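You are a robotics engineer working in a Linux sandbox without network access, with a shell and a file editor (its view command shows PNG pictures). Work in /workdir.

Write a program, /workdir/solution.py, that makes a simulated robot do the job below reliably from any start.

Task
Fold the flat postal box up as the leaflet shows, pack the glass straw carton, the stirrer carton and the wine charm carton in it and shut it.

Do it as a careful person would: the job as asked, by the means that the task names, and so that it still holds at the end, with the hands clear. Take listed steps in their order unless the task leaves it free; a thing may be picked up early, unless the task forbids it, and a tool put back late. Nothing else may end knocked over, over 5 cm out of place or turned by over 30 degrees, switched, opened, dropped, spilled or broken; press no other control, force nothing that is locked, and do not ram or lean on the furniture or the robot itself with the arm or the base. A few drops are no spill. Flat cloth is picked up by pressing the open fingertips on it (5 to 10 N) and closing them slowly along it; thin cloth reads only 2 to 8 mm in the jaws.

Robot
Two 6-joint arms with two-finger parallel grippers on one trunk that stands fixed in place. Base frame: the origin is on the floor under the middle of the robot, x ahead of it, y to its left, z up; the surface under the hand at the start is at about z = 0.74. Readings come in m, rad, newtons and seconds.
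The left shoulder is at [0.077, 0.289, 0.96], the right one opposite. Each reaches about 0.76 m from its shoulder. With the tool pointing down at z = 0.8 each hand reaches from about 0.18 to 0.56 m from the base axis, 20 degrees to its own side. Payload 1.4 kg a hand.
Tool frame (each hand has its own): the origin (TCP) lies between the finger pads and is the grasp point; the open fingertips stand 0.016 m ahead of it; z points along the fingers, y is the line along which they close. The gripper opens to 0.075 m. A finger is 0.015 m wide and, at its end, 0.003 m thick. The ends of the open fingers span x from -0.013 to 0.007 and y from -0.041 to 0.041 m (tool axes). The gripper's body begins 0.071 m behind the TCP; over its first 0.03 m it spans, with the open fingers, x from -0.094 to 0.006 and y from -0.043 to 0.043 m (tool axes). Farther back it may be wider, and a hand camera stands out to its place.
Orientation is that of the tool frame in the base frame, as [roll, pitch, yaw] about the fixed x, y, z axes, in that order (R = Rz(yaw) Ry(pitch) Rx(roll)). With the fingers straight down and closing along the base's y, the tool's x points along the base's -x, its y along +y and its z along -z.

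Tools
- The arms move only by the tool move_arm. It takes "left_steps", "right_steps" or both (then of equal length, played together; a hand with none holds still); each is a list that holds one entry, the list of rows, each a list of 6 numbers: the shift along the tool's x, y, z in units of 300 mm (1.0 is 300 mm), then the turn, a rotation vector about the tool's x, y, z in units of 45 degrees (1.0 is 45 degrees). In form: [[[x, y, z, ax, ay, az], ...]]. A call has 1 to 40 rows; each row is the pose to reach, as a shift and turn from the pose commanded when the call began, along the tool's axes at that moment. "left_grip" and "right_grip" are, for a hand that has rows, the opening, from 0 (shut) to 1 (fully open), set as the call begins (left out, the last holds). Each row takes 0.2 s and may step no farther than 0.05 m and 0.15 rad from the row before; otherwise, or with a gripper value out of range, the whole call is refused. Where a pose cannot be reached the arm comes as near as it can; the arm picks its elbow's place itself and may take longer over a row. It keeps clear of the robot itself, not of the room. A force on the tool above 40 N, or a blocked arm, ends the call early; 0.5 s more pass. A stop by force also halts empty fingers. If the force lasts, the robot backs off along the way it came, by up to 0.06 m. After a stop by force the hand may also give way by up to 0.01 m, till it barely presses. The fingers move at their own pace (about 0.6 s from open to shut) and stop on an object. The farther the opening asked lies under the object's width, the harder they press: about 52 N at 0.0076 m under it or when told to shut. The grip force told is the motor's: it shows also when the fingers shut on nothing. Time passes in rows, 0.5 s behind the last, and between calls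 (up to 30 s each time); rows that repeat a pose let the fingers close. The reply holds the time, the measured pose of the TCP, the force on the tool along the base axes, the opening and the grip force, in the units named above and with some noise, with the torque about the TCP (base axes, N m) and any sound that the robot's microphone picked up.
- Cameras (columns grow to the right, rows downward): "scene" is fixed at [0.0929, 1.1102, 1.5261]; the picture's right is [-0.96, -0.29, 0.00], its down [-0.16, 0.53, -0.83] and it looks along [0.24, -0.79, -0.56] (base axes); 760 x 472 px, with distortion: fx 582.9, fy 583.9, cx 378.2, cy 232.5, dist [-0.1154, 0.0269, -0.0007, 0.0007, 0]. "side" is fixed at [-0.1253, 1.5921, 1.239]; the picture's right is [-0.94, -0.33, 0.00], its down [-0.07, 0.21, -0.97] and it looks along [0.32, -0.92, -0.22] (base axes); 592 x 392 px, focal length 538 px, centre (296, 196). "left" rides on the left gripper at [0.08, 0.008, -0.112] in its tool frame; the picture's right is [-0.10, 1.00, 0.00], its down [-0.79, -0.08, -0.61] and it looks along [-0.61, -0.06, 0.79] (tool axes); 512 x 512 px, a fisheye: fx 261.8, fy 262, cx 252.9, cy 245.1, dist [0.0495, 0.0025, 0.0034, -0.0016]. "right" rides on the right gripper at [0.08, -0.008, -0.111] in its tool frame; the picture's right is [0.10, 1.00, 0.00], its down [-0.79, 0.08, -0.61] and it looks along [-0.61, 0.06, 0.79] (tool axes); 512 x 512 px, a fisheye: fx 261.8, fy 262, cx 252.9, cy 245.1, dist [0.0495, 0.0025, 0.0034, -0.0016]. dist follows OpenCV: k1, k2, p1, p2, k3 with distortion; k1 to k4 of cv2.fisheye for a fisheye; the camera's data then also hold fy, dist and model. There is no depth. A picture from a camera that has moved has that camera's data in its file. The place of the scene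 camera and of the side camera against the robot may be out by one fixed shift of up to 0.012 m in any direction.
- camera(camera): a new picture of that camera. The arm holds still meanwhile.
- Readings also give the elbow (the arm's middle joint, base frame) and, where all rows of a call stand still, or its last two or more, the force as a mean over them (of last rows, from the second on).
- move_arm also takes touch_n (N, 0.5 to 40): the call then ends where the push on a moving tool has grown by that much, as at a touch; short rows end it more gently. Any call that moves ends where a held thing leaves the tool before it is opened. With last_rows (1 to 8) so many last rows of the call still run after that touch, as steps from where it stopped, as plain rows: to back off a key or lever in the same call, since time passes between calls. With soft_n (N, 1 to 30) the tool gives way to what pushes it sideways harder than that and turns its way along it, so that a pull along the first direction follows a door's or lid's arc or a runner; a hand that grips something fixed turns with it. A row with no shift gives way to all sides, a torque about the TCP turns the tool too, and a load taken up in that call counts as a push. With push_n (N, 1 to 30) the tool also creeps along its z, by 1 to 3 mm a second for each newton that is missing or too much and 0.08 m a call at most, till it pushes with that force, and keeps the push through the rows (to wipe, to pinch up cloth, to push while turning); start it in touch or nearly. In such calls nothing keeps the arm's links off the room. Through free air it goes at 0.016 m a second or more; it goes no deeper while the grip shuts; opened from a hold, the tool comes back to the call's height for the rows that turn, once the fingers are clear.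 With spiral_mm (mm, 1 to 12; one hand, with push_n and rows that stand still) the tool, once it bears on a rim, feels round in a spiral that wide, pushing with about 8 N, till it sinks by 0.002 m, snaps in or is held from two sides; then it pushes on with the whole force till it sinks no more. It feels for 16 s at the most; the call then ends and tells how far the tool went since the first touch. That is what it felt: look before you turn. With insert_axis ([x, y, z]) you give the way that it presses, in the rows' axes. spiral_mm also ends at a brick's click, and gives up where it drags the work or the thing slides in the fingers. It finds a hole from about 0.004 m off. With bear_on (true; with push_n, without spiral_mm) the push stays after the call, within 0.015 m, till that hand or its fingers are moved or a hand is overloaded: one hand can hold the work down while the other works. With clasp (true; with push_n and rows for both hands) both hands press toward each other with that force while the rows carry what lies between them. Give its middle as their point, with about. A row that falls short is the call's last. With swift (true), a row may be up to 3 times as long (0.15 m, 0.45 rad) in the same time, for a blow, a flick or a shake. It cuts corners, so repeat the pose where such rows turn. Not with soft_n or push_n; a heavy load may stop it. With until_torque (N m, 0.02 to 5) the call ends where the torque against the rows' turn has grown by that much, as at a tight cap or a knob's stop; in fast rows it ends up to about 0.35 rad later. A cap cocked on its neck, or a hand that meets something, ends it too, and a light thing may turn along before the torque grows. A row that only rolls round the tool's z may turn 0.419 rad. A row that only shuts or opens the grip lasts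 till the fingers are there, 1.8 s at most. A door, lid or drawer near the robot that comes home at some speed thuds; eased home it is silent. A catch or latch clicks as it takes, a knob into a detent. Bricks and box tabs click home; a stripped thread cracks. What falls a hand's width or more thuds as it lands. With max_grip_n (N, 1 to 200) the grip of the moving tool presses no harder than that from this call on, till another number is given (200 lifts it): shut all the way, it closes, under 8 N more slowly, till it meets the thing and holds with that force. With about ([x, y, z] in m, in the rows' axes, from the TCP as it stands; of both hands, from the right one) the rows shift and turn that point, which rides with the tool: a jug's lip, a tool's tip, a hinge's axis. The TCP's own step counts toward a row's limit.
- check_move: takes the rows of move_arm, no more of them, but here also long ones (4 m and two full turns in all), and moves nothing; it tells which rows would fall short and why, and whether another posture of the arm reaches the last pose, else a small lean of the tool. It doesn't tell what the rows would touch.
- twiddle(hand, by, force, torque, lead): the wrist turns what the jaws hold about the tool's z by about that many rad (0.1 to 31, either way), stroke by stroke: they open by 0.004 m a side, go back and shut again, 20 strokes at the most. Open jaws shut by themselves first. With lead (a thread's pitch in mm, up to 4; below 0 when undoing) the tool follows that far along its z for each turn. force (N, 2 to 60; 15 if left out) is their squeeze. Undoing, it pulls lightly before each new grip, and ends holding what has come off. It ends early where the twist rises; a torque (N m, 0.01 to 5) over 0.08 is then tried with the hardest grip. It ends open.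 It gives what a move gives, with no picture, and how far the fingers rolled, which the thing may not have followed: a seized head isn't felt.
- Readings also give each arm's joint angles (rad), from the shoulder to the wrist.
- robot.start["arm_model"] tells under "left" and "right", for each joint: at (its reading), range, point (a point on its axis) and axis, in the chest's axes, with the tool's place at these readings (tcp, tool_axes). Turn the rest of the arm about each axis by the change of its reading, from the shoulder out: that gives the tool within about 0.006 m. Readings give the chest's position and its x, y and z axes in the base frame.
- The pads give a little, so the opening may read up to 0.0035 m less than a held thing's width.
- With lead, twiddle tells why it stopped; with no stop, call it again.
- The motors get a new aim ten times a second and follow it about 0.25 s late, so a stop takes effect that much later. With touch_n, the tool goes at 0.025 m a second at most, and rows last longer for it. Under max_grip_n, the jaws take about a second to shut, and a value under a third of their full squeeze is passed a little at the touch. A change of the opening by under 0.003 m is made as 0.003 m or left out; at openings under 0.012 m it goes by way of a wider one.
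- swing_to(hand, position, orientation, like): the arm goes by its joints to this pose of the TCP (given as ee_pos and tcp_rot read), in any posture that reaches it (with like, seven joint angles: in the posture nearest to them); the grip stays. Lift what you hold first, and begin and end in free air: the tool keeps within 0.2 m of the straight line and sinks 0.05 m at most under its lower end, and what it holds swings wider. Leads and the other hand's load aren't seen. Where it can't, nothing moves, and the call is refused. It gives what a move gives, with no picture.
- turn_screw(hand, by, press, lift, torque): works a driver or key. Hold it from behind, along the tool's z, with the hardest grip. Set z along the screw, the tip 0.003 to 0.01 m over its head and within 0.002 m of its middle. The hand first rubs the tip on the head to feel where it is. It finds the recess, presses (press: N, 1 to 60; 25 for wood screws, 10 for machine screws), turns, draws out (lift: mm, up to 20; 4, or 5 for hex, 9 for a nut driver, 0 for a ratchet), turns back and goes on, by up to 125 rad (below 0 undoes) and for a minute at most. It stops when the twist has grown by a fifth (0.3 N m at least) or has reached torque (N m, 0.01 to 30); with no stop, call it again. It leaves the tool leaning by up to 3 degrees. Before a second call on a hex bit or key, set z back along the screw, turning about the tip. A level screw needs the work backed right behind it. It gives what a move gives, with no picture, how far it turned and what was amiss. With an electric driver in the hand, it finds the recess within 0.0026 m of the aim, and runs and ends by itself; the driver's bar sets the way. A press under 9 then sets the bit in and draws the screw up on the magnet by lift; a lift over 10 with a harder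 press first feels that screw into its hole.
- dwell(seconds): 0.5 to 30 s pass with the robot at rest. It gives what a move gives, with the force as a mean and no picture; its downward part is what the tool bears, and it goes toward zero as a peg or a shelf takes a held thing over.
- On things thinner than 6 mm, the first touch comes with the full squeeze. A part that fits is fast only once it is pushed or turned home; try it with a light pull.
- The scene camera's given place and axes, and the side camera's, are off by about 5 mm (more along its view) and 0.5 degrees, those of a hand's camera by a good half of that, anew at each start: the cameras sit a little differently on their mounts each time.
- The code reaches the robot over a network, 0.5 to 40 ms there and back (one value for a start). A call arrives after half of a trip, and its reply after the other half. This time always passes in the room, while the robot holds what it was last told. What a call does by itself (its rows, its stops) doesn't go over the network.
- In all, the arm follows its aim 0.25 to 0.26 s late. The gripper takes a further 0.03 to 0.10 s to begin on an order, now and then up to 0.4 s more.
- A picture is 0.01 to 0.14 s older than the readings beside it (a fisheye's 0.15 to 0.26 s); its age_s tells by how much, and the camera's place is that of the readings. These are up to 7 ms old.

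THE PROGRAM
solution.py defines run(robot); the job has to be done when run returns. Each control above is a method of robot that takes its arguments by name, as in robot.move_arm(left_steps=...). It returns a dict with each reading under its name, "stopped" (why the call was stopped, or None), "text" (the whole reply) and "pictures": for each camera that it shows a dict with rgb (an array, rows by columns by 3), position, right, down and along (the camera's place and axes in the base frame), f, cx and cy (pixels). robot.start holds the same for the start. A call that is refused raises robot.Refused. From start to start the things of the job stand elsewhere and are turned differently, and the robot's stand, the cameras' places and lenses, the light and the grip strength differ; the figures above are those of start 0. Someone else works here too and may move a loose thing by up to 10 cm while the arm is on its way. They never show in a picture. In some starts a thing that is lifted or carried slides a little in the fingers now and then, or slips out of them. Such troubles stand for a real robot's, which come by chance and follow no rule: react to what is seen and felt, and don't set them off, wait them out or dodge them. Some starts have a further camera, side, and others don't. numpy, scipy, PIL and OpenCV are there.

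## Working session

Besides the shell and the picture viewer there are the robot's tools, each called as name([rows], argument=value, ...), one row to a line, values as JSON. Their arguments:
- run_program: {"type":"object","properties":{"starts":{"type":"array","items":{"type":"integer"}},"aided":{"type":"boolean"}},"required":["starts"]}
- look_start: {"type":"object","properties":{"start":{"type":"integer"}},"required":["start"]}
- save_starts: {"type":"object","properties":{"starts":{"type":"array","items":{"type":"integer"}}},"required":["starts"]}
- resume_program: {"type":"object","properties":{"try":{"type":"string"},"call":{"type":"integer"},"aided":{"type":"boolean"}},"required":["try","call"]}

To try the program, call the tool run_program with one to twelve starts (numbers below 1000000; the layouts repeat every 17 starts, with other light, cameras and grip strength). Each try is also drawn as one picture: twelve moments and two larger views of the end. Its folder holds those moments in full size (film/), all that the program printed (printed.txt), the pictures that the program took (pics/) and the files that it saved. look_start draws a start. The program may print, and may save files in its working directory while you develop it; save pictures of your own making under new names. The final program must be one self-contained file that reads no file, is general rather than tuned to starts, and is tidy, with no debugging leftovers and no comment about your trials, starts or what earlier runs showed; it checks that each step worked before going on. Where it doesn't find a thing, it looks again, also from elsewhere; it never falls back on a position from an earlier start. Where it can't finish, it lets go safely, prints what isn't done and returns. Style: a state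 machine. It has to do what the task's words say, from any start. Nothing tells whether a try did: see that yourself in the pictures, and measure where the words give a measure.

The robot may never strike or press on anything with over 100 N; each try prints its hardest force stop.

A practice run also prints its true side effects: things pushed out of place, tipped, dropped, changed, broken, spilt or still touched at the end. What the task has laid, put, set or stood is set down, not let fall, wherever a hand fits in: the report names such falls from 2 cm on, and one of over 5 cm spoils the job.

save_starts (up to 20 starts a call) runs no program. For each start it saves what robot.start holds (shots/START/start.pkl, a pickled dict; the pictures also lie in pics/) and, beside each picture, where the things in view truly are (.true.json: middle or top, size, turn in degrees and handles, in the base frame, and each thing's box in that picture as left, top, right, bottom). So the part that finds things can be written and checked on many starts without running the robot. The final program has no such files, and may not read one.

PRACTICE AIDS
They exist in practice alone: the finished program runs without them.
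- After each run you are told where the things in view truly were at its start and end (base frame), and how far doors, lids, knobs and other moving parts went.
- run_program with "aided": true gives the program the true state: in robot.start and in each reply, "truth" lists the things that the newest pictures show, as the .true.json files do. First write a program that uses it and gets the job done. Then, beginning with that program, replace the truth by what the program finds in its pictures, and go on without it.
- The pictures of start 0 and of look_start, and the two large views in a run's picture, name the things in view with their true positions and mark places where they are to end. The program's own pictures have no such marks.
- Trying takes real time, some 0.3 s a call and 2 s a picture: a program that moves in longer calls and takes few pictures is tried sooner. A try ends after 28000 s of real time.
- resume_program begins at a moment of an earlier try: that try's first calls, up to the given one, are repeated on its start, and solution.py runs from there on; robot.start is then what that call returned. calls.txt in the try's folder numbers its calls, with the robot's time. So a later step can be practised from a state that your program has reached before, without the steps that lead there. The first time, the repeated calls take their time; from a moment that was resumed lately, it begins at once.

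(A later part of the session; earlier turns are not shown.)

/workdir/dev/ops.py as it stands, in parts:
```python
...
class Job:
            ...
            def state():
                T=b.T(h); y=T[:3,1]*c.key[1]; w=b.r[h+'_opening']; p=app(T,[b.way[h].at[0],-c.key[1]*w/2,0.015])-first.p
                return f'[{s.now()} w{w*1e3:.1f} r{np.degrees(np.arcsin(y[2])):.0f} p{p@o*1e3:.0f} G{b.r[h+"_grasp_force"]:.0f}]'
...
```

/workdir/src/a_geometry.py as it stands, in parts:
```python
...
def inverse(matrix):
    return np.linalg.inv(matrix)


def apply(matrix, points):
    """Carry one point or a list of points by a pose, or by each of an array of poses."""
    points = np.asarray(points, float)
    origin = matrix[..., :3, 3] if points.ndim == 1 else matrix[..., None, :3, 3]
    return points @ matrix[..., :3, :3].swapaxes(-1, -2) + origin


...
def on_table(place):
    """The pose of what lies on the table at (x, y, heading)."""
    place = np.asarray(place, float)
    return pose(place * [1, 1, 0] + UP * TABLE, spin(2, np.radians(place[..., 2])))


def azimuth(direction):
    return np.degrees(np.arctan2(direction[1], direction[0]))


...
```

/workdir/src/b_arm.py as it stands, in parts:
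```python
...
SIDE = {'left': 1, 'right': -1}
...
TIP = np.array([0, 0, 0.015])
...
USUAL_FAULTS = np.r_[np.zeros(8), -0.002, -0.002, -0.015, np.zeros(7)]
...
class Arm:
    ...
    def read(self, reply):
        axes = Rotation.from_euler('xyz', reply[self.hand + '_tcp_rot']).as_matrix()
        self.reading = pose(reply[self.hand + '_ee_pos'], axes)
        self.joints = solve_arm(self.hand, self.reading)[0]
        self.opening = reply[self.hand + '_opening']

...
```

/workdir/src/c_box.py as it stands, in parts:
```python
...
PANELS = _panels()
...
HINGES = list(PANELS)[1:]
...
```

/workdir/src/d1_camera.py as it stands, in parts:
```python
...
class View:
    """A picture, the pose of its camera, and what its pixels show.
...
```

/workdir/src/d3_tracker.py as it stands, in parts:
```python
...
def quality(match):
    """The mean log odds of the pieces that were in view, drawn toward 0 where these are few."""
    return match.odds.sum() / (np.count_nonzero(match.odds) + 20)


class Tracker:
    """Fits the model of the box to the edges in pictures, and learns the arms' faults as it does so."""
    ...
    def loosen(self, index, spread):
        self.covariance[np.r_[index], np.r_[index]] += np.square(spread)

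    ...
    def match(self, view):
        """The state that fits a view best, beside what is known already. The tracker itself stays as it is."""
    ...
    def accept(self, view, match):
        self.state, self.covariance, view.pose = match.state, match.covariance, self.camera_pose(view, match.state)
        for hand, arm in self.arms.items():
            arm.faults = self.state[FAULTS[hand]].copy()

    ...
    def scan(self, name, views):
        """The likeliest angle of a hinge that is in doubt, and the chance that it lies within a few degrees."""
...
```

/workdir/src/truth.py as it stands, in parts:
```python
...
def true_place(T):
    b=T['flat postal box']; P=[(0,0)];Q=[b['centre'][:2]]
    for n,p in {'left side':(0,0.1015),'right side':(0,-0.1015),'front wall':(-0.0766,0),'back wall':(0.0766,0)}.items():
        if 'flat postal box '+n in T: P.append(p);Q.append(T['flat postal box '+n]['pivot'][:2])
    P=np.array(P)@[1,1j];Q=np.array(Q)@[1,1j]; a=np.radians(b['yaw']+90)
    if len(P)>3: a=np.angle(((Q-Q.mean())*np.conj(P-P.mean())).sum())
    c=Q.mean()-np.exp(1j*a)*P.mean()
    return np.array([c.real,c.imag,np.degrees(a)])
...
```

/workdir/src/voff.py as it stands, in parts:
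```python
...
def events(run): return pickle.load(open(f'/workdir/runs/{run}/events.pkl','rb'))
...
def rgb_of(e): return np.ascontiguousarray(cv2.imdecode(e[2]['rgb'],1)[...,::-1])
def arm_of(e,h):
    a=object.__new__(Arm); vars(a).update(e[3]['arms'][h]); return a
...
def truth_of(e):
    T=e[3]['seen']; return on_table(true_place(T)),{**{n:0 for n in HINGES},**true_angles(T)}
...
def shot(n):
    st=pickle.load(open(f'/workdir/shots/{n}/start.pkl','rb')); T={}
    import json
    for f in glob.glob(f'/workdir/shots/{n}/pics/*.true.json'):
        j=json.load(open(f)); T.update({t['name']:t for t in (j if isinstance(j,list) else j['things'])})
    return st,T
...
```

```bash
cd /workdir/src; cat stub.py truth.py aid.py voff.py v8.py v5.py; cat ../dev/calfix.py
```

```text
LENS=np.array([0.08,0,-0.112])
class Carton:
    def __init__(s,name,size): s.name,s.size,s.pose=name,np.array(size),None
Load=namedtuple('Load','carton grip balls')
class Scene:
    def __init__(s,start):
        s.arms={h:Arm(h,start) for h in SIDE}; s.carried=None; s.angles={n:0. for n in HINGES}; s.box=np.eye(4)
        s.cartons=[Carton('glass straw carton',(0.125,0.04,0.019)),Carton('stirrer carton',(0.115,0.034,0.018)),Carton('wine charm carton',(0.075,0.045,0.02))]
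    def expect(s,angles): EVENTS.append(('expect',dict(angles))); s.angles.update(angles)
    def put(s,place): EVENTS.append(('put',place)); s.box=on_table(place)
    def holds(s,c): return (np.abs(apply(inverse(s.box),c.pose[:3,3]))<[0.07,0.1,0.03]).all()
    def slots_for(s,c): return [[(0.007,0)],[(0.003,-0.05)],[(0.003,0.054)]][s.cartons.index(c)]
    def pick_up(s,c,grip): s.carried=Load(c,grip,apply(inverse(grip.tool),[[x*c.size[0],y*c.size[1],0.01] for x in (-0.4,0,0.4) for y in (-0.3,0.3)]))
    def put_down(s,way): s.carried.carton.pose=way.tool@inverse(s.carried.grip.tool); s.carried=None
    def see(s,camera,picture):
        record(s,camera,picture); s.cheat()
    def cheat(s):
        T=SPY.seen; s.box=on_table(true_place(T)); s.angles.update(true_angles(SPY.now))
        for c in s.cartons:
            if c.name in T and 'size' in T[c.name]: c.pose=pose(np.array(T[c.name]['centre'])-UP*c.size[2]/2,about(UP,T[c.name]['yaw']))
        s.room=true_room(T,[c.name for c in s.cartons if s.holds(c) or s.carried and s.carried.carton is c])
# ---- development only: the true state
LONG={'front wall':'front','wall top':'top','inner wall':'inner','left side':'side_l','right side':'side_r','left front ear':'ear_lf','right front ear':'ear_rf','left back ear':'ear_lb','right back ear':'ear_rb','back wall':'back','lid':'lid','left lid wing':'wing_l','right lid wing':'wing_r','lid flap':'flap'}
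def true_angles(T): return {LONG[n[16:]]:t['now'] for n,t in T.items() if 'now' in t and n[16:] in LONG}
def true_place(T):
    b=T['flat postal box']; P=[(0,0)];Q=[b['centre'][:2]]
    for n,p in {'left side':(0,0.1015),'right side':(0,-0.1015),'front wall':(-0.0766,0),'back wall':(0.0766,0)}.items():
        if 'flat postal box '+n in T: P.append(p);Q.append(T['flat postal box '+n]['pivot'][:2])
    P=np.array(P)@[1,1j];Q=np.array(Q)@[1,1j]; a=np.radians(b['yaw']+90)
    if len(P)>3: a=np.angle(((Q-Q.mean())*np.conj(P-P.mean())).sum())
    c=Q.mean()-np.exp(1j*a)*P.mean()
    return np.array([c.real,c.imag,np.degrees(a)])
def true_room(T,skip=()):
    cells=Room.cells(); taken=np.zeros(Room.SHAPE,bool); T=dict(T)
    if 'white order tray' not in T and 'stirrer carton' in T:
        C=[t for n,t in T.items() if 'carton' in n and 'size' in t]; T['white order tray']=dict(centre=np.mean([t['centre'] for t in C],0)-UP*0.007,yaw=C[0]['yaw'],size=[0.18,0.24,0.012])
    for n,t in T.items():
        if ('carton' in n and 'size' in t or 'tray' in n) and n not in skip:
            taken|=(np.abs((cells-t['centre'])@about(UP,t['yaw']))<np.array(t['size'])/2+0.003).all(-1)
    return Room(taken,[0,0.22])
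# ---- development only
import pickle,time,glob,traceback
np.set_printoptions(precision=3,suppress=True,linewidth=200)
LOG=open('log.txt','w'); EVENTS=[]; SNAPS={}
def log(*a): print(*a,file=LOG,flush=True)
def short(angles,names=None): return ' '.join(f'{n}={a:.0f}' for n,a in angles.items() if (n in names if names else abs(a)>0.6))
class Spy:
    def __init__(s,robot): s.robot,s.start,s.Refused=robot,robot.start,robot.Refused; s.calls=0; s.seen={}; s.rec=[]; s.note(robot.start,'start',{})
    def note(s,r,name,a):
        s.last=r; s.now={t['name']:t for t in r.get('truth') or []}; s.seen.update(s.now)
        if name not in ('start','camera'):
            A=JOB.scene.arms; s.rec.append(dict(call=s.calls,name=name,time=r['time'],angles=true_angles(s.now),place=true_place(s.now) if 'flat postal box' in s.now else None,box=JOB.scene.box,
              ways={h:vars(A[h].way) for h in SIDE},points={h:A[h].point for h in SIDE},r={k:v for k,v in r.items() if k not in('pictures','truth','text')}))
        for k in r:
            if k=='heard' or 'reach' in k or 'leant' in k or k=='stopped' and r[k]: log(f'   [{s.calls}] {k[:22]}: {str(r[k])[:110]}')
    def __getattr__(s,name):
        def call(**a):
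            s.calls+=1; r=getattr(s.robot,name)(**a); s.note(r,name,a); return r
        return call
def record(scene,camera,picture):
    p=dict(picture); p['rgb']=cv2.imencode('.png',np.ascontiguousarray(p['rgb'][...,::-1]))[1]
    EVENTS.append(('see',camera,p,dict(call=SPY.calls,truth=dict(SPY.now),seen=dict(SPY.seen),arms={h:{k:v for k,v in vars(a).items() if k!='way'} for h,a in scene.arms.items()},carried=bool(scene.carried))))
def plain(o):
    if isinstance(o,(Arm,Way,Room,Scene,Carton)): return ('@',type(o).__name__,plain(vars(o))) if not isinstance(o,Room) else ('@','Room',{'distances':o.distances.astype(np.float16),'edge':o.edge})
    if type(o) is dict: return {k:plain(v) for k,v in o.items()}
    if type(o) is list: return [plain(v) for v in o]
    return o
def revive(o):
    if type(o) is tuple and len(o)==3 and isinstance(o[0],str) and o[0]=='@':
        x=object.__new__(globals()[o[1]]); vars(x).update(revive(o[2]))
        if o[1]=='Room': x.distances=x.distances.astype(float)
        return x
    if type(o) is dict: return {k:revive(v) for k,v in o.items()}
    if type(o) is list: return [revive(v) for v in o]
    return o
def spy_on(cls,name,before=None,after=None):
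    f=getattr(cls,name)
    def g(self,*a,**k):
        if before: before(self,*a,**k)
        r=f(self,*a,**k)
        if after: after(self,r,*a,**k)
        return r
    g.__name__=name; setattr(cls,name,g)
def planned(job,plan,make):
    R=job.scene.box[:3,:3]; z=lambda st:next(iter(st.path(job.scene).values()))[0].way.axes[:,2]@R
    log(f'  plan {plan.score:.2f} {plan.worker.hand} z{np.round(z(plan.worker),1)} share {plan.worker.share:.1f}',f'hold {np.round(apply(inverse(job.scene.box),plan.holder.path(job.scene)["hold"][0].way.point)[:2],2)} {plan.holder.share:.1f}' if plan.holder else '','at',place_of(job.scene.box))
def peak(first,names):
    return ' '.join(f"{n}^{max([k['angles'][n] for k in SPY.rec if k['call']>first and n in k['angles']],default=-1):.0f}" for n in names)
MARK=[0]
def counted(job,what,most): MARK[0]=SPY.calls; log(f'[{SPY.calls}] t={job.hands.time:.0f} cpu={time.process_time():.0f} {what}')
def released(job,r,plan,expected): log('  ->',peak(MARK[0],expected),'| true',short(true_angles(SPY.seen),expected),'| seen',short(job.angles,expected))
spy_on(Job,'prepare',after=planned); spy_on(Job,'count',counted); spy_on(Job,'release',after=released)
spy_on(Job,'slide',after=lambda job,r,places:log('  slid toward',places[-1],'now',place_of(job.scene.box)))
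spy_on(Hands,'push_round',after=lambda h,r,*a,**k:r or log('  slipped',SPY.calls))
STATES=['survey','fold_sides','fold_ears','fold_front','latch_front','fold_wings','fold_back','fold_flap','pack','shut','finish']
class Enough(BaseException): pass
def snap(name):
    def before(job):
        if SPY.calls not in SNAPS: SNAPS[SPY.calls]=dict(state=name,scene=plain(job.scene),tries=dict(job.tries),seen=dict(SPY.seen))
        if name==globals().get('UNTIL'): raise Enough
    return before
for _n in STATES: spy_on(Job,_n,snap(_n))
def run(robot):
    global SPY,JOB
    SPY=Spy(robot); JOB=job=Job(SPY); state=None
    try:
        if 'RESUME' in globals():
            k=pickle.load(open(f'/workdir/runs/{RESUME[0]}/snaps.pkl','rb'))[RESUME[1]]; SPY.calls=RESUME[1]; SPY.seen={**k['seen'],**SPY.seen}
            arms=job.scene.arms; old=revive(k['scene']); arms.update(old.arms); vars(job.scene).update(vars(old)); job.scene.arms=arms; job.survey=getattr(job,k['state'])
        elif hasattr(job.scene,'cheat'):
            p=robot.start['left_ee_pos'][0]; st=min({'0':0.3169,'13':0.2718,'9':0.2532}.items(),key=lambda kv:abs(kv[1]-p))[0]; job.scene.cheat()
            for h,a in job.scene.arms.items(): a.faults=np.array(CAL[st,h]); a.forget_aim()
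        experiment(job) if 'experiment' in globals() else job.run()
    except Enough: log('enough')
    except Exception: log(traceback.format_exc()[-900:])
    finally:
        log(f'end [{SPY.calls}] t={job.hands.time:.0f} cpu={time.process_time():.0f}',short(true_angles(SPY.seen)))
        for n,o in dict(events=EVENTS,snaps=SNAPS,rec=SPY.rec).items(): pickle.dump(o,open(n+'.pkl','wb'))
import pickle,sys,time,glob
for _f in 'a_geometry b_arm c_box d_room d1_camera d2_edges d3_tracker truth'.split(): exec(open(f'/workdir/src/{_f}.py').read())
exec(open('/workdir/dev/calfix.py').read())
np.set_printoptions(precision=3,suppress=True,linewidth=200)
def events(run): return pickle.load(open(f'/workdir/runs/{run}/events.pkl','rb'))
def sees(run): return [e for e in events(run) if e[0]=='see']
def rgb_of(e): return np.ascontiguousarray(cv2.imdecode(e[2]['rgb'],1)[...,::-1])
def arm_of(e,h):
    a=object.__new__(Arm); vars(a).update(e[3]['arms'][h]); return a
def true_cam(e):
    c=Camera(e[2]); a=arm_of(e,e[1]); c.pose=a.tool@nudge(a.faults[12:])@inverse(a.reading)@c.pose; return c
def truth_of(e):
    T=e[3]['seen']; return on_table(true_place(T)),{**{n:0 for n in HINGES},**true_angles(T)}
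def grid(T,cols,name='a'):
    T=list(T)
    while len(T)%cols: T.append(T[0]*0)
    cv2.imwrite(f'/workdir/v/{name}.png',np.vstack([np.hstack(T[i:i+cols]) for i in range(0,len(T),cols)]))
def wire(im,cam,box,angles,k=2,col=(255,255,0),zs=(CARD/2,)):
    for p,M in zip(PANELS.values(),box@panel_poses(angles)):
        for a,b in zip(p.outline,np.roll(p.outline,-1,0)):
            L=np.linspace(a,b,int(norm(b-a)/0.006)+2)
            for z in zs:
                for u in cam.project(apply(M,np.c_[L,np.full(len(L),z)])): cv2.circle(im,tuple(np.int32((u*k+(k-1)/2)*16)),12,col,-1,cv2.LINE_AA,4)
    return im
def big(e,k=2): return cv2.resize(cv2.imdecode(e[2]['rgb'],1),None,fx=k,fy=k,interpolation=cv2.INTER_CUBIC)
def view_of(e): return View(e[1],{**e[2],'rgb':rgb_of(e)},{h:arm_of(e,h) for h in SIDE})
def tinted(v):
    im=np.uint8(np.clip(v.rgb-4,0,255))[...,::-1].copy(); im[~v.open]=im[~v.open]//2+np.uint8([0,0,110]); m=v.open&~v.brown; im[m]=im[m]//2+np.uint8([120,0,0]); return im

def shot(n):
    st=pickle.load(open(f'/workdir/shots/{n}/start.pkl','rb')); T={}
    import json
    for f in glob.glob(f'/workdir/shots/{n}/pics/*.true.json'):
        j=json.load(open(f)); T.update({t['name']:t for t in (j if isinstance(j,list) else j['things'])})
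    return st,T
def drawn(v,edges,odds,k=2):
    im=cv2.resize(np.uint8(np.clip(v.rgb-4,0,255))[...,::-1],None,fx=k,fy=k,interpolation=cv2.INTER_CUBIC)
    for p,o in zip(edges.pixel,odds):
        if o: cv2.circle(im,tuple(np.int32((p*k+(k-1)/2)*16)),26,(0,255,0) if o>0.7 else (0,255,255) if o>-0.3 else (0,0,255),-1,cv2.LINE_AA,4)
    return im
exec(open('/workdir/src/voff.py').read())
places=np.moveaxis(np.mgrid[-180:180:10,0.24:0.6:0.02,-0.2:0.5:0.02][[1,2,0]],0,-1)
for n in eval(sys.argv[1]):
    st,tr=shot(n); arms={h:Arm(h,st) for h in SIDE}; t=time.time()
    V={c:View(c,p,arms) for c,p in st['pictures'].items()}; tk=Tracker(arms); tp=true_place(tr); out=[]
    for cams in (['scene'],['scene','left','right'],list(V)):
        cand=tk.places_of_card([V[c] for c in cams],places); d=cand-tp; d[:,2]=wrap(d[:,2]); rank=np.argmin(norm(d*[100,100,0.2])); out.append(f'{rank}:{norm(d[rank,:2])*1e3:.0f}/{d[rank,2]:.0f}')
    for c in V:
        qs=[]
        for k in (rank,rank,rank,1-min(rank,1),2): tk.set(PLACE,cand[k],[0.025,0.025,6]); qs.append(quality(tk.match(V[c])))
        out.append(c[:2]+' '+' '.join('%.1f'%q for q in qs[:3])+' (%.1f)'%max(qs[3:]))
    print(n,' | '.join(out))
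# align recorded pictures (camera pose only), gather cues, fit EVIDENCE
exec(open('/workdir/src/voff.py').read())
def peaks(off,odds,win):
    i=np.clip((odds-0.5*(off/win)**2).argmax(1),1,len(off)-2); k=np.arange(len(i))
    for _ in range(3): i=np.clip(i+np.argmax([odds[k,i-1],odds[k,i]+1e-9,odds[k,i+1]],0)-1,1,len(off)-2)
    a,b,c=odds[k,i-1],odds[k,i],odds[k,i+1]
    return off[i]+np.clip(0.5*(a-c)/np.minimum(a-2*b+c,-1e-6),-1,1)*(off[1]-off[0]),b
def align(v,M):
    off=np.arange(-8,8.1,1.); tot=np.zeros(6); sig=np.array([2,2,2,8,8,8])*1e-3
    for win in (2.5,2,1.2,1):
        e=Edges(v,M[None]); r,s=peaks(off,e.odds(off),win); L=e.levers(); c=v.eye; J=-np.c_[L[:,:3],L[:,3:]-cross(c,L[:,:3])]; d=np.zeros(6)
        for _ in range(4):
            w=np.clip(s/2,0,1)/(1+((r-J@d)/win)**2)**2/0.6**2
            d=np.linalg.solve(J.T@(J*w[:,None])+np.diag(sig**-2),J.T@(w*r)-tot/sig**2)
        tot+=d; v.pose=pose(c+d[:3],rotation(d[3:])@v.pose[:3,:3])
    return e,r-J@d,s,tot
RUNS=sys.argv[1].split(','); X=[];Yy=[];K=[];RES=[];POSES={}
off=np.r_[0,-2.5,2.5,-4,4,-6,6,-9,9,-13,13,-18,18.]
for run in RUNS:
    for i,ev in list(enumerate(sees(run)))[2:]:
        v=view_of(ev); B,A=truth_of(ev); M=B@panel_poses(A); e,r,s,tot=align(v,M); POSES[run,i]=v.pose
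        RES.append(np.c_[e.piece,e.look,r,s,r/np.maximum(norm(e.levers()[:,:3])/1000,0.1)])
        e=Edges(v,M[None]); c,ok=e.cues(off); ok&=ok[:,:1]; X.append(c[ok]); Yy.append(np.broadcast_to(off,ok.shape)[ok]); K.append(np.broadcast_to(e.look[:,None],ok.shape)[ok])
X,Yy,K,RES=map(np.concatenate,(X,Yy,K,RES)); pickle.dump((X,Yy,K,RES,POSES),open('/workdir/v/cues.pkl','wb'))
W=[]
USE=np.array([[0,0,1,0,1,1,1],[0,0,0,0,1,0,1],[0,0,0,0,1,0,1],[1,0,0,1,0,0,1],[0,1,1,0,0,1,1]])
for k in range(5):
    m=K==k; x,y=X[m]*USE[k],Yy[m]==0; w=np.where(y,1/y.sum(),1/(~y).sum()); b=np.zeros(x.shape[1])
    for _ in range(12):
        p=1/(1+np.exp(-x@b)); b+=np.linalg.solve(x.T@(x*(w*p*(1-p))[:,None])+2e-3*np.diag([1]*(len(b)-1)+[0]),x.T@(w*(y-p))-2e-3*np.r_[b[:-1],0])
    z=x@b; q=(RES[:,1]==k)&(RES[:,3]>1); W.append(np.round(b,2).tolist())
    print(k,y.sum(),np.round(b,2),'pos %.1f±%.1f neg %.1f±%.1f err %.2f'%(z[y].mean(),z[y].std(),z[~y].mean(),z[~y].std(),(w*((z>0)!=y)).sum()/2),'res %.2f mad %.2f'%(np.median(RES[q,2]),1.48*np.median(np.abs(RES[q,2]))))
s=open('d2_edges.py').read(); i=s.index('EVIDENCE = np.array('); j=s.index('])\n',s.index(']]',i))+3
open('d2_edges.py','w').write(s[:i]+'EVIDENCE = np.array(['+(',\n'+' '*21).join(map(str,W))+'])\n'+s[j:])
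CAL={('0', 'left'): [0.01101, -0.00343, 0.01005, 0.03533, 0.03961, 0.00054, 0.01082, -0.00193, -0.00337, -0.00438, -0.01065, -0.00069, -0.00168, 0.00058, -0.00105, -0.00304, -0.00136, -0.00017], ('0', 'right'): [-0.01057, 0.00881, -0.00483, -0.03237, -0.04239, -0.02994, -0.00915, -0.00345, -0.00152, -0.00521, -0.01918, -0.00067, 0.0006, 0.00081, 0.00101, 0.00097, -0.00608, -0.00105], ('13', 'left'): [-0.00083, 0.01163, -0.00915, -0.03639, -0.01154, -0.01669, -0.01085, 0.00104, -0.00274, 0.00035, -0.01877, 6e-05, 0.00027, 0.00229, -0.00286, -0.00668, -0.00269, -0.00017], ('13', 'right'): [0.00148, -0.00182, 0.00357, 0.01122, 0.00917, -0.05987, 0.00481, 0.00264, -0.00265, -0.00227, -0.01144, 9e-05, -0.00072, -0.00011, -0.00517, 0.00119, -0.00553, -0.00163], ('9', 'left'): [0.00036, -0.0042, 0.00294, -0.03911, -0.00358, -0.00966, -0.01005, 0.00021, -0.00385, 0.00169, -0.01565, -2e-05, -0.00674, 0.002, 0.00673, -0.00419, -0.00239, -0.00024], ('9', 'right'): [-0.00391, 0.00404, 0.00225, 0.02803, -0.00527, -0.02077, 0.00705, 0.00045, -0.00145, -0.00579, -0.01621, -0.00025, 0.00188, 0.0001, 0.00088, -0.00854, -0.00192, -0.0006]}
```

```bash
cd /workdir/src; cat > v10.py <<'E'
exec(open('/workdir/src/voff.py').read())
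T=[]
for n in (0,6,9,13):
    st,tr=shot(n); P=st['pictures']
    T+= [cv2.resize(P['scene']['rgb'][...,::-1],(618,384)), cv2.resize(P['left']['rgb'][...,::-1],(384,384)), cv2.resize(P['right']['rgb'][...,::-1],(384,384))]
cv2.imwrite('/workdir/v/a.png',np.vstack([np.hstack(T[i:i+3]) for i in range(0,12,3)]))
for n in range(17):
    st,tr=shot(n); tp=true_place(tr)
    print(n,tp,[ (k[:5],np.round(t['centre'][:2],2).tolist(),round(t['yaw'])) for k,t in tr.items() if 'size' in t and k!='flat postal box'])
E
python3 v10.py
```

```text
Traceback (most recent call last):
  File "/workdir/src/v10.py", line 9, in <module>
    print(n,tp,[ (k[:5],np.round(t['centre'][:2],2).tolist(),round(t['yaw'])) for k,t in tr.items() if 'size' in t and k!='flat postal box'])
                                 ~^^^^^^^^^^
KeyError: 'centre'
```

```bash
cd /workdir/src; cat > v10.py <<'E'
exec(open('/workdir/src/voff.py').read())
for n in range(17):
    st,tr=shot(n); tp=true_place(tr)
    print(n,tp,[ (k[:5],np.round(t['centre'][:2],2).tolist(),round(t['yaw'])) for k,t in tr.items() if 'centre' in t and 'size' in t and 'postal' not in k])
print([ (k,list(t)) for k,t in tr.items() if 'postal box ' not in k])
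E
python3 v10.py
```

```text
0 [ 0.393  0.166 -1.938] [('glass', [0.25, -0.16], 71), ('stirr', [0.32, -0.18], 68), ('wine ', [0.39, -0.21], 65), ('white', [0.32, -0.18], 68)]
1 [  0.352   0.164 -16.298] [('glass', [0.33, -0.27], 157), ('stirr', [0.36, -0.2], 154), ('wine ', [0.4, -0.14], 151), ('white', [0.36, -0.2], 154)]
2 [0.449 0.145 0.631] [('glass', [0.46, -0.11], 21), ('stirr', [0.48, -0.18], 18), ('wine ', [0.5, -0.25], 15), ('white', [0.48, -0.18], 18)]
3 [  0.467   0.347 -10.656] [('glass', [0.43, 0.0], 50), ('stirr', [0.48, -0.05], 47), ('wine ', [0.54, -0.1], 44)]
4 [ 0.425  0.233 25.981] [('glass', [0.64, -0.19], -124), ('stirr', [0.57, -0.14], -127), ('wine ', [0.52, -0.1], -130)]
5 [  0.387   0.286 116.   ] [('glass', [0.24, -0.13], 90), ('stirr', [0.32, -0.14], 87), ('wine ', [0.39, -0.14], 84), ('white', [0.32, -0.14], 87)]
6 [ 0.415  0.251 46.722] [('glass', [0.41, -0.18], -123), ('stirr', [0.35, -0.13], -126), ('wine ', [0.29, -0.09], -129)]
7 [ 0.462  0.085 25.838] [('glass', [0.49, -0.21], 54), ('stirr', [0.55, -0.25], 51), ('wine ', [0.6, -0.3], 48)]
8 [ 0.482  0.202 66.878] [('glass', [0.35, -0.18], 88), ('stirr', [0.42, -0.19], 85), ('wine ', [0.5, -0.19], 82), ('white', [0.42, -0.19], 85)]
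9 [ 0.425  0.162 78.991] [('glass', [0.32, -0.16], 88), ('stirr', [0.4, -0.17], 85), ('wine ', [0.47, -0.18], 82), ('white', [0.4, -0.17], 85)]
10 [ 0.483  0.18  62.588] [('glass', [0.52, -0.3], -166), ('stirr', [0.5, -0.22], -169), ('wine ', [0.49, -0.15], -172)]
11 [  0.409   0.198 131.017] [('glass', [0.5, -0.19], -110), ('stirr', [0.43, -0.16], -113), ('wine ', [0.36, -0.13], -116), ('white', [0.43, -0.16], -113)]
12 [ 0.435  0.164 64.869] [('glass', [0.49, -0.16], -45), ('stirr', [0.44, -0.21], -48), ('wine ', [0.38, -0.26], -51), ('white', [0.44, -0.21], -48)]
13 [ 0.418  0.089 -1.127] [('glass', [0.46, -0.27], -100), ('stirr', [0.39, -0.26], -103), ('wine ', [0.32, -0.24], -106), ('white', [0.39, -0.26], -103)]
14 [ 0.471  0.21  52.058] [('glass', [0.41, -0.1], -66), ('stirr', [0.34, -0.12], -69), ('wine ', [0.28, -0.15], -72), ('white', [0.34, -0.12], -69)]
15 [ 0.403  0.165 -7.393] [('glass', [0.55, -0.22], -145), ('stirr', [0.51, -0.16], -148), ('wine ', [0.47, -0.1], -151), ('white', [0.51, -0.16], -148)]
16 [ 0.409  0.247 10.858] [('glass', [0.52, -0.16], -167), ('stirr', [0.5, -0.08], -170), ('wine ', [0.49, -0.01], -173)]
[('flat postal box', ['name', 'centre', 'size', 'yaw', 'tilt', 'foot_top_z', 'box']), ('glass straw carton', ['name', 'centre', 'size', 'yaw', 'tilt', 'foot_top_z', 'box']), ('stirrer carton', ['name', 'centre', 'size', 'yaw', 'tilt', 'foot_top_z', 'box']), ('wine charm carton', ['name', 'centre', 'size', 'yaw', 'tilt', 'foot_top_z', 'box']), ('yellow t-shirt', ['name', 'centre', 'corners', 'top_z', 'own_corners', 'lies_open', 'neck', 'box'])]
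```

View /workdir/v/a.png

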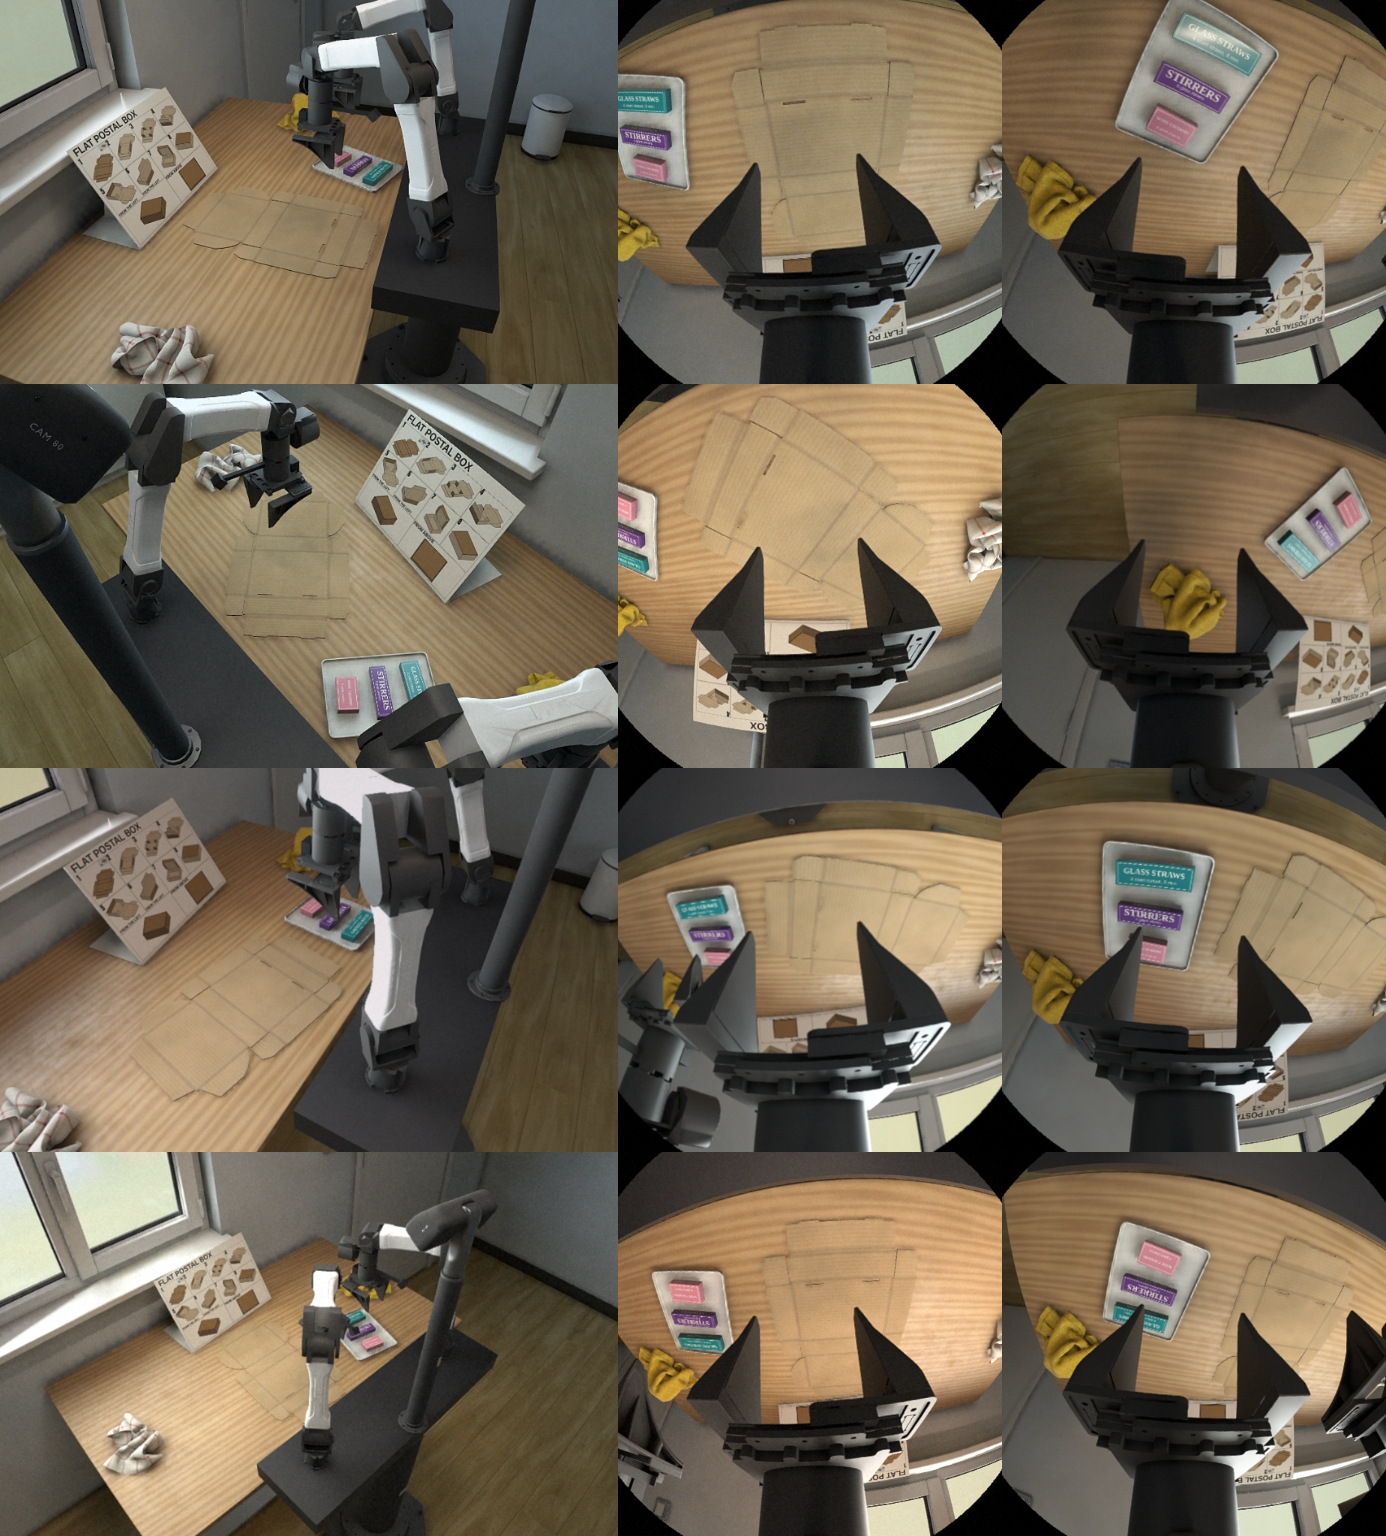

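```bash
cd /workdir/src; cat > v11.py <<'E'
# replay a recorded run through the tracker
exec(open('/workdir/src/voff.py').read())
run=sys.argv[1]; st=run.split('start')[1]; EV=events(run); first=[e for e in EV if e[0]=='see'][0]
arms={h:arm_of(first,h) for h in SIDE}
for a in arms.values(): a.faults=USUAL_FAULTS.copy()
tk=Tracker(arms); tk.set(PLACE,true_place(first[3]['seen'])+[0.01,-0.01,2],[0.015,0.015,4]); views=[]
for n,a in truth_of(first)[1].items():
    if a>2: tk.set(ANGLE[n],a,3)
i=-1
for e in EV:
    if e[0]=='put': tk.set(PLACE,e[1],[0.006,0.006,2]); views=[]; continue
    if e[0]=='expect':
        tk.doubts.update(e[1]); views=[]; tk.loosen(PLACE,[0.004,0.004,1])
        for n in HINGES:
            if n in e[1]: tk.set(ANGLE[n],e[1][n],10)
            elif abs(tk.state[ANGLE[n]])>3: tk.loosen(ANGLE[n],1.5)
        continue
    i+=1; t=time.time()
    for h in SIDE: vars(arms[h]).update({k:v for k,v in e[3]['arms'][h].items() if k!='faults'})
    v=View(e[1],{**e[2],'rgb':rgb_of(e)},arms); tk.loosen(FAULTS[e[1]],DRIFT); m=tk.match(v); tk.accept(v,m); views.append(v)
    B,A=truth_of(e); out=''
    for n in HINGES:
        if n in tk.doubts and PANELS[n].parent not in tk.doubts:
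            b,c=tk.scan(n,views); out+=f' {n}:{b:.0f}/{A[n]:.0f}({c:.2f})'
            if len(views)>1: tk.set(ANGLE[n],b,2); del tk.doubts[n]
    est=apply(inverse(on_table(tk.state[PLACE]))@arms[e[1]].tool,TIP); tru=apply(inverse(B)@arm_of(e,e[1]).tool,TIP)
    bad=' '.join(f'{n}{tk.state[ANGLE[n]]-A[n]:+.0f}' for n in HINGES if n not in tk.doubts and abs(tk.state[ANGLE[n]]-A[n])>2.5)
    print(i,e[1][0],'q%.1f n%d'%(quality(m),np.count_nonzero(m.odds)),'tip',np.round((est-tru)*1e3).astype(int),'%.1f'%(tk.state[2]-azimuth(B[:3,0])),out,'|',bad)
E
time python3 v11.py 092_start13
```

```text
0 l q0.9 n239 tip [1 3 5] 1.1  | 
1 r q0.6 n247 tip [-2  0  5] -0.7  | 
2 l q1.0 n154 tip [-2  2  2] 0.1  | 
3 l q0.9 n116 tip [-1  2  3] 0.2  side_l:8/11(0.99) | 
4 l q0.9 n101 tip [-1  1  2] 0.2  side_l:8/11(1.00) | side_l-3
5 l q0.9 n120 tip [-1  1  3] -0.0  side_l:20/17(1.00) | 
6 l q0.9 n102 tip [-2  2  2] -0.0  side_l:20/17(1.00) | side_l+3
7 l q0.9 n118 tip [0 1 3] 0.2  side_l:26/22(0.87) | 
8 l q0.6 n138 tip [0 1 1] 0.0  side_l:24/22(1.00) | 
9 l q0.9 n182 tip [0 2 2] -0.1  side_l:62/63(1.00) | 
10 r q0.7 n142 tip [-1 -1  3] -0.1  side_l:64/63(1.00) | 
11 l q1.1 n149 tip [-2  0  2] -0.0  | 
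12 l q0.9 n164 tip [-3  3  2] 0.6  side_r:14/10(1.00) | 
13 r q0.7 n157 tip [-2  0  2] 0.5  side_r:12/10(1.00) | 
14 l q1.2 n152 tip [-2  1  2] 0.4  | 
15 l q0.9 n166 tip [-2  3  2] 0.4  side_r:16/16(1.00) | 
16 r q0.7 n156 tip [-1  0  3] 0.3  side_r:16/16(1.00) | 
17 l q1.2 n151 tip [-1  1  2] 0.2  | 
18 l q0.8 n167 tip [-2  2  1] 0.4  side_r:24/21(1.00) | 
19 r q0.6 n161 tip [ 0 -1  3] 0.3  side_r:22/21(1.00) | 
20 l q1.2 n131 tip [-1  1  1] 0.2  | 
21 r q0.9 n143 tip [ 0 -1  2] 0.2  | 
22 r q0.5 n148 tip [-1 -1  2] 0.2  side_r:90/92(1.00) | ear_rf+37 ear_rb+37
23 l q0.6 n114 tip [-1  1  1] 0.0  side_r:0/92(1.00) | side_r-92 ear_rf+37 ear_rb+37
24 r q0.6 n146 tip [0 0 1] 0.0  | side_r-91 ear_rf+37 ear_rb+37
25 l q0.5 n132 tip [0 0 2] 0.0  | side_r-91 ear_rf+37 ear_rb+37
26 l q0.5 n152 tip [2 1 2] 0.3  side_l:42/91(0.58) | side_r-91 ear_lf+38 ear_rf+37 ear_lb+38 ear_rb+36
27 r q0.5 n104 tip [ 0 -2  1] -0.0  side_l:92/91(0.82) | side_r-91 ear_lf+38 ear_rf+37 ear_lb+38 ear_rb+36
28 l q0.7 n159 tip [-1  0  2] 0.0  | side_r-91 ear_lf+38 ear_rf+37 ear_lb+38 ear_rb+36
29 l q0.5 n211 tip [-3 -1  2] -0.2  | side_r-91 ear_lf+38 ear_rf+36 ear_lb+38 ear_rb+36
30 r q0.7 n156 tip [-2  1  1] -0.1  | side_r-91 ear_lf+38 ear_rf+36 ear_lb+38 ear_rb+36
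31 l q0.8 n72 tip [-1  0  2] -0.1  | side_r-91 ear_lf+38 ear_rf+36 ear_lb+38 ear_rb+36
32 l q0.7 n220 tip [0 0 2] 0.1  ear_lf:94/95(1.00) | side_r-91 ear_rf+36 ear_lb+38 ear_rb+36
33 r q0.7 n164 tip [-1  3  1] 0.0  ear_lf:94/95(1.00) | side_r-91 ear_rf+36 ear_lb+38 ear_rb+36
34 l q0.7 n127 tip [1 1 2] 0.0  | side_r-91 ear_rf+36 ear_lb+38 ear_rb+36
35 l q0.5 n174 tip [-1 -1  1] -0.2  | side_l-3 side_r-91 ear_rf+36 ear_lb+38 ear_rb+36
36 r q0.7 n215 tip [-1  2  1] -0.1  | side_l-3 side_r-91 ear_rf+36 ear_lb+38 ear_rb+36
37 l q0.7 n186 tip [-1  0  2] -0.0  | side_l-3 side_r-91 ear_rf+36 ear_lb+38 ear_rb+36
38 r q0.6 n85 tip [-1  1  1] -0.0  | side_l-3 side_r-91 ear_rf+36 ear_lb+38 ear_rb+36
39 r q1.0 n175 tip [0 3 0] 0.1  ear_rf:58/67(0.29) | side_r-90 ear_lb+38 ear_rb+36
40 l q0.8 n156 tip [-1  1  1] 0.1  ear_rf:-10/67(0.88) | side_r-90 ear_rf-77 ear_lb+38 ear_rb+36
41 r q0.7 n222 tip [0 2 1] 0.1  | side_r-90 ear_rf-77 ear_lb+38 ear_rb+36
42 l q0.6 n152 tip [0 1 1] 0.0  | side_r-90 ear_rf-77 ear_lb+38 ear_rb+36
43 l q0.8 n148 tip [0 0 1] 0.1  ear_rf:90/96(0.33) | side_r-90 ear_lb+38 ear_rb+36
44 r q0.6 n156 tip [1 1 1] 0.2  ear_rf:-12/96(0.46) | side_r-90 ear_rf-108 ear_lb+38 ear_rb+36
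45 r q0.7 n117 tip [1 1 0] 0.2  | side_r-90 ear_rf-108 ear_lb+38 ear_rb+36
46 l q0.7 n125 tip [-1  0  2] 0.1  | side_r-89 ear_rf-108 ear_lb+38 ear_rb+36
47 l q0.9 n201 tip [ 0 -2  1] 0.2  ear_lb:94/96(0.99) | side_r-89 ear_rf-108 ear_rb+36
48 r q0.9 n197 tip [1 1 1] 0.1  ear_lb:96/96(1.00) | side_r-89 ear_rf-108 ear_rb+36
49 r q1.0 n140 tip [1 1 1] 0.1  | side_r-89 ear_rf-108 ear_rb+36
50 l q0.7 n119 tip [-1  0  1] 0.1  | side_r-89 ear_rf-108 ear_rb+36
51 l q0.6 n186 tip [-1  0  2] 0.1  ear_rb:124/67(0.71) | side_r-91 ear_rf-108
52 r q0.7 n176 tip [1 1 1] 0.2  ear_rb:8/67(0.73) | side_r-91 ear_rf-108 ear_rb-59
53 r q0.7 n110 tip [1 1 1] 0.1  | side_r-91 ear_rf-108 ear_rb-59
54 l q0.5 n151 tip [-1  0  1] 0.1  | side_r-91 ear_rf-108 ear_rb-59
55 l q0.7 n169 tip [-1  1  1] 0.2  ear_rb:94/96(0.25) | side_r-91 ear_rf-108
56 r q0.7 n166 tip [0 2 1] 0.3  ear_rb:-12/96(0.64) | side_r-91 ear_rf-108 ear_rb-108
57 r q0.8 n130 tip [0 2 1] 0.2  | side_r-91 ear_rf-109 ear_rb-107
58 r q1.0 n113 tip [2 1 0] 0.1  front:18/18(1.00) | side_r-91 ear_rf-108 ear_rb-107
59 l q0.3 n70 tip [0 0 1] 0.2  front:18/18(1.00) | side_r-91 ear_rf-108 ear_rb-107
60 l q0.9 n147 tip [0 1 1] 0.2  | side_r-91 ear_rf-108 ear_rb-107
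61 r q1.0 n168 tip [0 2 1] 0.2  | side_r-91 ear_rf-108 ear_rb-107
62 r q1.0 n95 tip [4 1 0] 0.0  ear_lf:84/90(0.75) ear_rf:76/90(0.33) front:94/90(1.00) | side_r-90 ear_rb-106
63 l q1.0 n79 tip [0 0 1] 0.1  ear_lf:80/90(0.97) ear_rf:76/90(0.28) front:90/90(1.00) top:58/78(0.79) inner:100/101(1.00) | side_r-90 ear_lf-10 ear_rf-14 ear_rb-106 top-20
64 l q1.1 n137 tip [0 0 1] 0.1  | side_r-90 ear_lf-10 ear_rf-14 ear_rb-106 top-20
65 l q1.0 n151 tip [0 0 1] -0.2  top:-20/86(1.00) | side_r-90 ear_lf-10 ear_rf-13 ear_rb-106
66 l q0.8 n78 tip [0 2 1] -0.1  top:-16/86(1.00) inner:-20/94(0.83) | side_r-90 ear_lf-10 ear_rf-14 ear_rb-106 top-102 inner-114
67 l q0.4 n151 tip [-1  1  2] 0.9  | side_r-90 ear_lf-10 ear_rf-14 ear_rb-106 top-101 inner-114
68 r q0.7 n158 tip [3 0 0] 0.8  | side_l-3 side_r-90 ear_lf-10 ear_rf-14 ear_rb-106 top-101 inner-114
69 l q0.7 n127 tip [ 1 -2  2] 0.6  | side_l-3 side_r-90 ear_lf-10 ear_rf-14 ear_rb-106 top-102 inner-114
70 l q1.0 n109 tip [1 2 2] -0.4  wing_l:16/14(0.95) | side_r-90 ear_lf-10 ear_rf-14 ear_rb-106 front+3 top-102 inner-114
71 r q0.8 n135 tip [0 0 0] -0.2  wing_l:16/14(1.00) | side_l-3 side_r-90 ear_lf-10 ear_rf-14 ear_rb-106 front+3 top-102 inner-114
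72 l q0.8 n123 tip [0 1 1] -0.2  | side_l-3 side_r-90 ear_lf-10 ear_rf-14 ear_rb-106 front+3 top-101 inner-114
73 l q1.0 n109 tip [2 2 1] -0.5  wing_l:24/25(0.98) | side_r-90 ear_lf-10 ear_rf-13 ear_rb-106 front+4 top-101 inner-114
74 r q0.8 n141 tip [0 0 0] -0.3  wing_l:24/25(1.00) | side_l-3 side_r-90 ear_lf-10 ear_rf-13 ear_rb-106 front+7 top-101 inner-114
75 l q1.0 n103 tip [1 2 1] -0.3  | side_l-3 side_r-90 ear_lf-10 ear_rf-13 ear_rb-107 front+7 top-101 inner-114
76 r q0.9 n115 tip [0 1 1] -0.3  | side_l-3 side_r-90 ear_lf-10 ear_rf-14 ear_rb-107 front+7 top-101 inner-114
77 r q1.0 n142 tip [1 0 1] 0.1  wing_l:98/101(0.97) | side_l-3 side_r-90 ear_lf-10 ear_rf-14 ear_rb-107 front+9 top-101 inner-114
78 l q1.1 n125 tip [1 1 1] -0.1  wing_l:100/101(1.00) | side_l-3 side_r-90 ear_lf-9 ear_rf-14 ear_rb-107 front+9 top-101 inner-114
79 l q0.6 n108 tip [1 1 2] -0.1  | side_l-3 side_r-90 ear_lf-9 ear_rf-14 ear_rb-107 front+8 top-101 inner-114
80 l q0.6 n172 tip [4 3 2] -0.7  wing_r:12/15(0.97) | side_r-90 ear_lf-9 ear_rf-14 ear_rb-107 front+8 top-100 inner-114
81 r q1.0 n151 tip [1 0 0] -0.7  wing_r:14/15(1.00) | side_r-90 ear_lf-9 ear_rf-14 ear_rb-107 front+8 top-100 inner-114
82 l q0.8 n101 tip [2 2 1] -0.7  | side_r-90 ear_lf-9 ear_rf-14 ear_rb-107 front+8 top-100 inner-114
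83 l q0.6 n171 tip [3 2 2] -0.6  wing_r:24/25(0.89) | side_r-90 ear_lf-7 ear_rf-14 ear_rb-107 front+8 top-100 inner-114
84 r q0.9 n146 tip [1 0 1] -0.5  wing_r:26/25(0.94) | side_r-90 ear_lf-7 ear_rf-14 ear_rb-107 front+8 top-100 inner-114
85 r q0.8 n154 tip [0 0 0] -0.5  | side_r-90 ear_lf-7 ear_rf-14 ear_rb-107 front+8 top-100 inner-114
86 l q1.2 n88 tip [2 1 1] -0.4  | side_r-90 ear_lf-6 ear_rf-14 ear_rb-107 front+8 top-100 inner-114
87 l q0.6 n190 tip [2 1 1] -0.3  wing_r:100/97(1.00) | side_r-90 ear_lf-6 ear_rf-14 ear_rb-106 front+8 top-100 inner-114
88 r q0.7 n109 tip [-1 -1  0] -0.3  wing_r:100/97(1.00) | side_r-90 ear_lf-6 ear_rf-14 ear_rb-106 front+9 top-100 inner-114 wing_r+3
89 l q0.7 n103 tip [1 0 1] -0.2  | side_r-90 ear_lf-6 ear_rf-13 ear_rb-106 front+9 top-100 inner-115 wing_r+3
90 l q0.5 n158 tip [1 0 0] 0.1  | side_r-91 ear_lf-6 ear_rf-13 ear_rb-106 front+9 top-100 inner-115 wing_r+3
91 r q1.1 n170 tip [ 0 -1  1] 0.1  | side_r-90 ear_lf-5 ear_rf-13 ear_rb-106 front+9 top-99 inner-115 wing_r+3
92 r q0.6 n140 tip [ 0 -1  0] 0.0  | side_r-90 ear_lf-5 ear_rf-11 ear_rb-106 front+9 top-100 inner-115 wing_r+3
93 l q0.8 n90 tip [0 0 2] 0.1  | side_r-90 ear_lf-5 ear_rf-11 ear_rb-106 front+9 top-99 inner-115 wing_r+3
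94 l q0.5 n65 tip [-7 -4  1] 1.2  back:117/75(0.75) | side_r-90 ear_lf-4 ear_rf-11 ear_rb-106 front+9 top-99 inner-115 wing_r+3
95 r q0.7 n68 tip [-1  0  1] 0.0  back:33/32(0.99) lid:-2/-2(1.00) | side_r-90 ear_lf-5 ear_rf-11 ear_rb-106 front+9 top-100 inner-115 wing_r+3
96 r q0.1 n179 tip [0 0 0] 0.0  | side_r-90 ear_lf-5 ear_rf-11 ear_rb-107 front+10 top-99 inner-114 wing_r+4
97 l q0.6 n207 tip [-2  0  2] 0.0  | side_r-90 ear_lf-5 ear_rf-11 ear_rb-106 front+10 top-100 inner-115 wing_r+4
98 l q1.0 n176 tip [-1  0  1] 0.2  flap:80/80(0.99) | side_r-90 ear_lf-5 ear_rf-11 ear_rb-108 front+11 top-100 inner-115 wing_l-4 wing_r+4
99 r q0.9 n46 tip [-1  2  1] 0.3  flap:80/80(0.99) | side_r-90 ear_lf-5 ear_rf-11 ear_rb-108 front+11 top-100 inner-114 wing_l-4 wing_r+4
100 r q0.4 n130 tip [ 0 -1  0] 0.1  | side_r-90 ear_lf-6 ear_rf-11 ear_rb-107 front+10 top-100 inner-114 wing_l-3 wing_r+4
101 r q0.4 n150 tip [-1  0  1] 0.4  | side_r-90 ear_lf-6 ear_rf-11 ear_rb-107 front+9 top-101 inner-113 wing_l-3 wing_r+4
102 l q0.7 n189 tip [0 0 2] 0.3  | side_r-91 ear_lf-6 ear_rf-11 ear_rb-107 front+10 top-101 inner-113 wing_r+3
103 r q0.5 n42 tip [-1  2  1] 0.3  | side_r-91 ear_lf-6 ear_rf-11 ear_rb-107 front+10 top-101 inner-113 wing_r+3
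104 r q0.4 n133 tip [-1  0  0] 0.3  | side_r-91 ear_lf-6 ear_rf-11 ear_rb-107 front+10 top-101 inner-113 wing_r+3
105 r q0.4 n136 tip [-1  1  0] 0.3  | side_r-91 ear_lf-6 ear_rf-11 ear_rb-107 front+9 top-101 inner-113 wing_r+3
106 l q0.6 n178 tip [0 1 2] 0.3  | side_r-91 ear_lf-6 ear_rf-11 ear_rb-107 front+9 top-101 inner-113 wing_r+3
107 r q0.5 n49 tip [-1  3  1] 0.3  | side_r-91 ear_lf-6 ear_rf-11 ear_rb-107 front+9 top-102 inner-113 wing_r+3
108 r q0.7 n112 tip [0 1 0] 0.3  | side_r-90 ear_lf-6 ear_rf-11 ear_rb-107 front+9 top-101 inner-113 wing_r+3
109 r q0.5 n139 tip [-1  1  0] 0.3  | side_r-90 ear_lf-6 ear_rf-11 ear_rb-107 front+9 top-102 inner-112 wing_r+3
110 l q0.5 n169 tip [0 1 2] 0.3  | side_r-90 ear_lf-6 ear_rf-11 ear_rb-107 front+9 top-102 inner-112 wing_r+3
111 r q1.8 n153 tip [-1  1  0] 0.2  | side_r-91 ear_lf-6 ear_rf-11 ear_rb-106 front+9 top-102 inner-113
112 l q0.3 n151 tip [0 0 2] 0.3  | side_r-91 ear_lf-6 ear_rf-11 ear_rb-106 front+9 top-102 inner-112
113 l q0.8 n66 tip [-1 -3  3] 0.4  back:129/88(0.97) | side_r-91 ear_lf-6 ear_rf-11 ear_lb+3 ear_rb-104 front+11 top-102 inner-112
114 r q0.7 n121 tip [-1 -1  0] 0.4  back:129/88(0.60) lid:35/94(1.00) flap:106/86(1.00) | side_r-91 ear_lf-6 ear_rf-11 ear_lb+3 ear_rb-104 front+11 top-104 inner-111 back+41 lid-59 flap+20
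real	0m13.035s
user	0m22.078s
sys	0m0.464s
```

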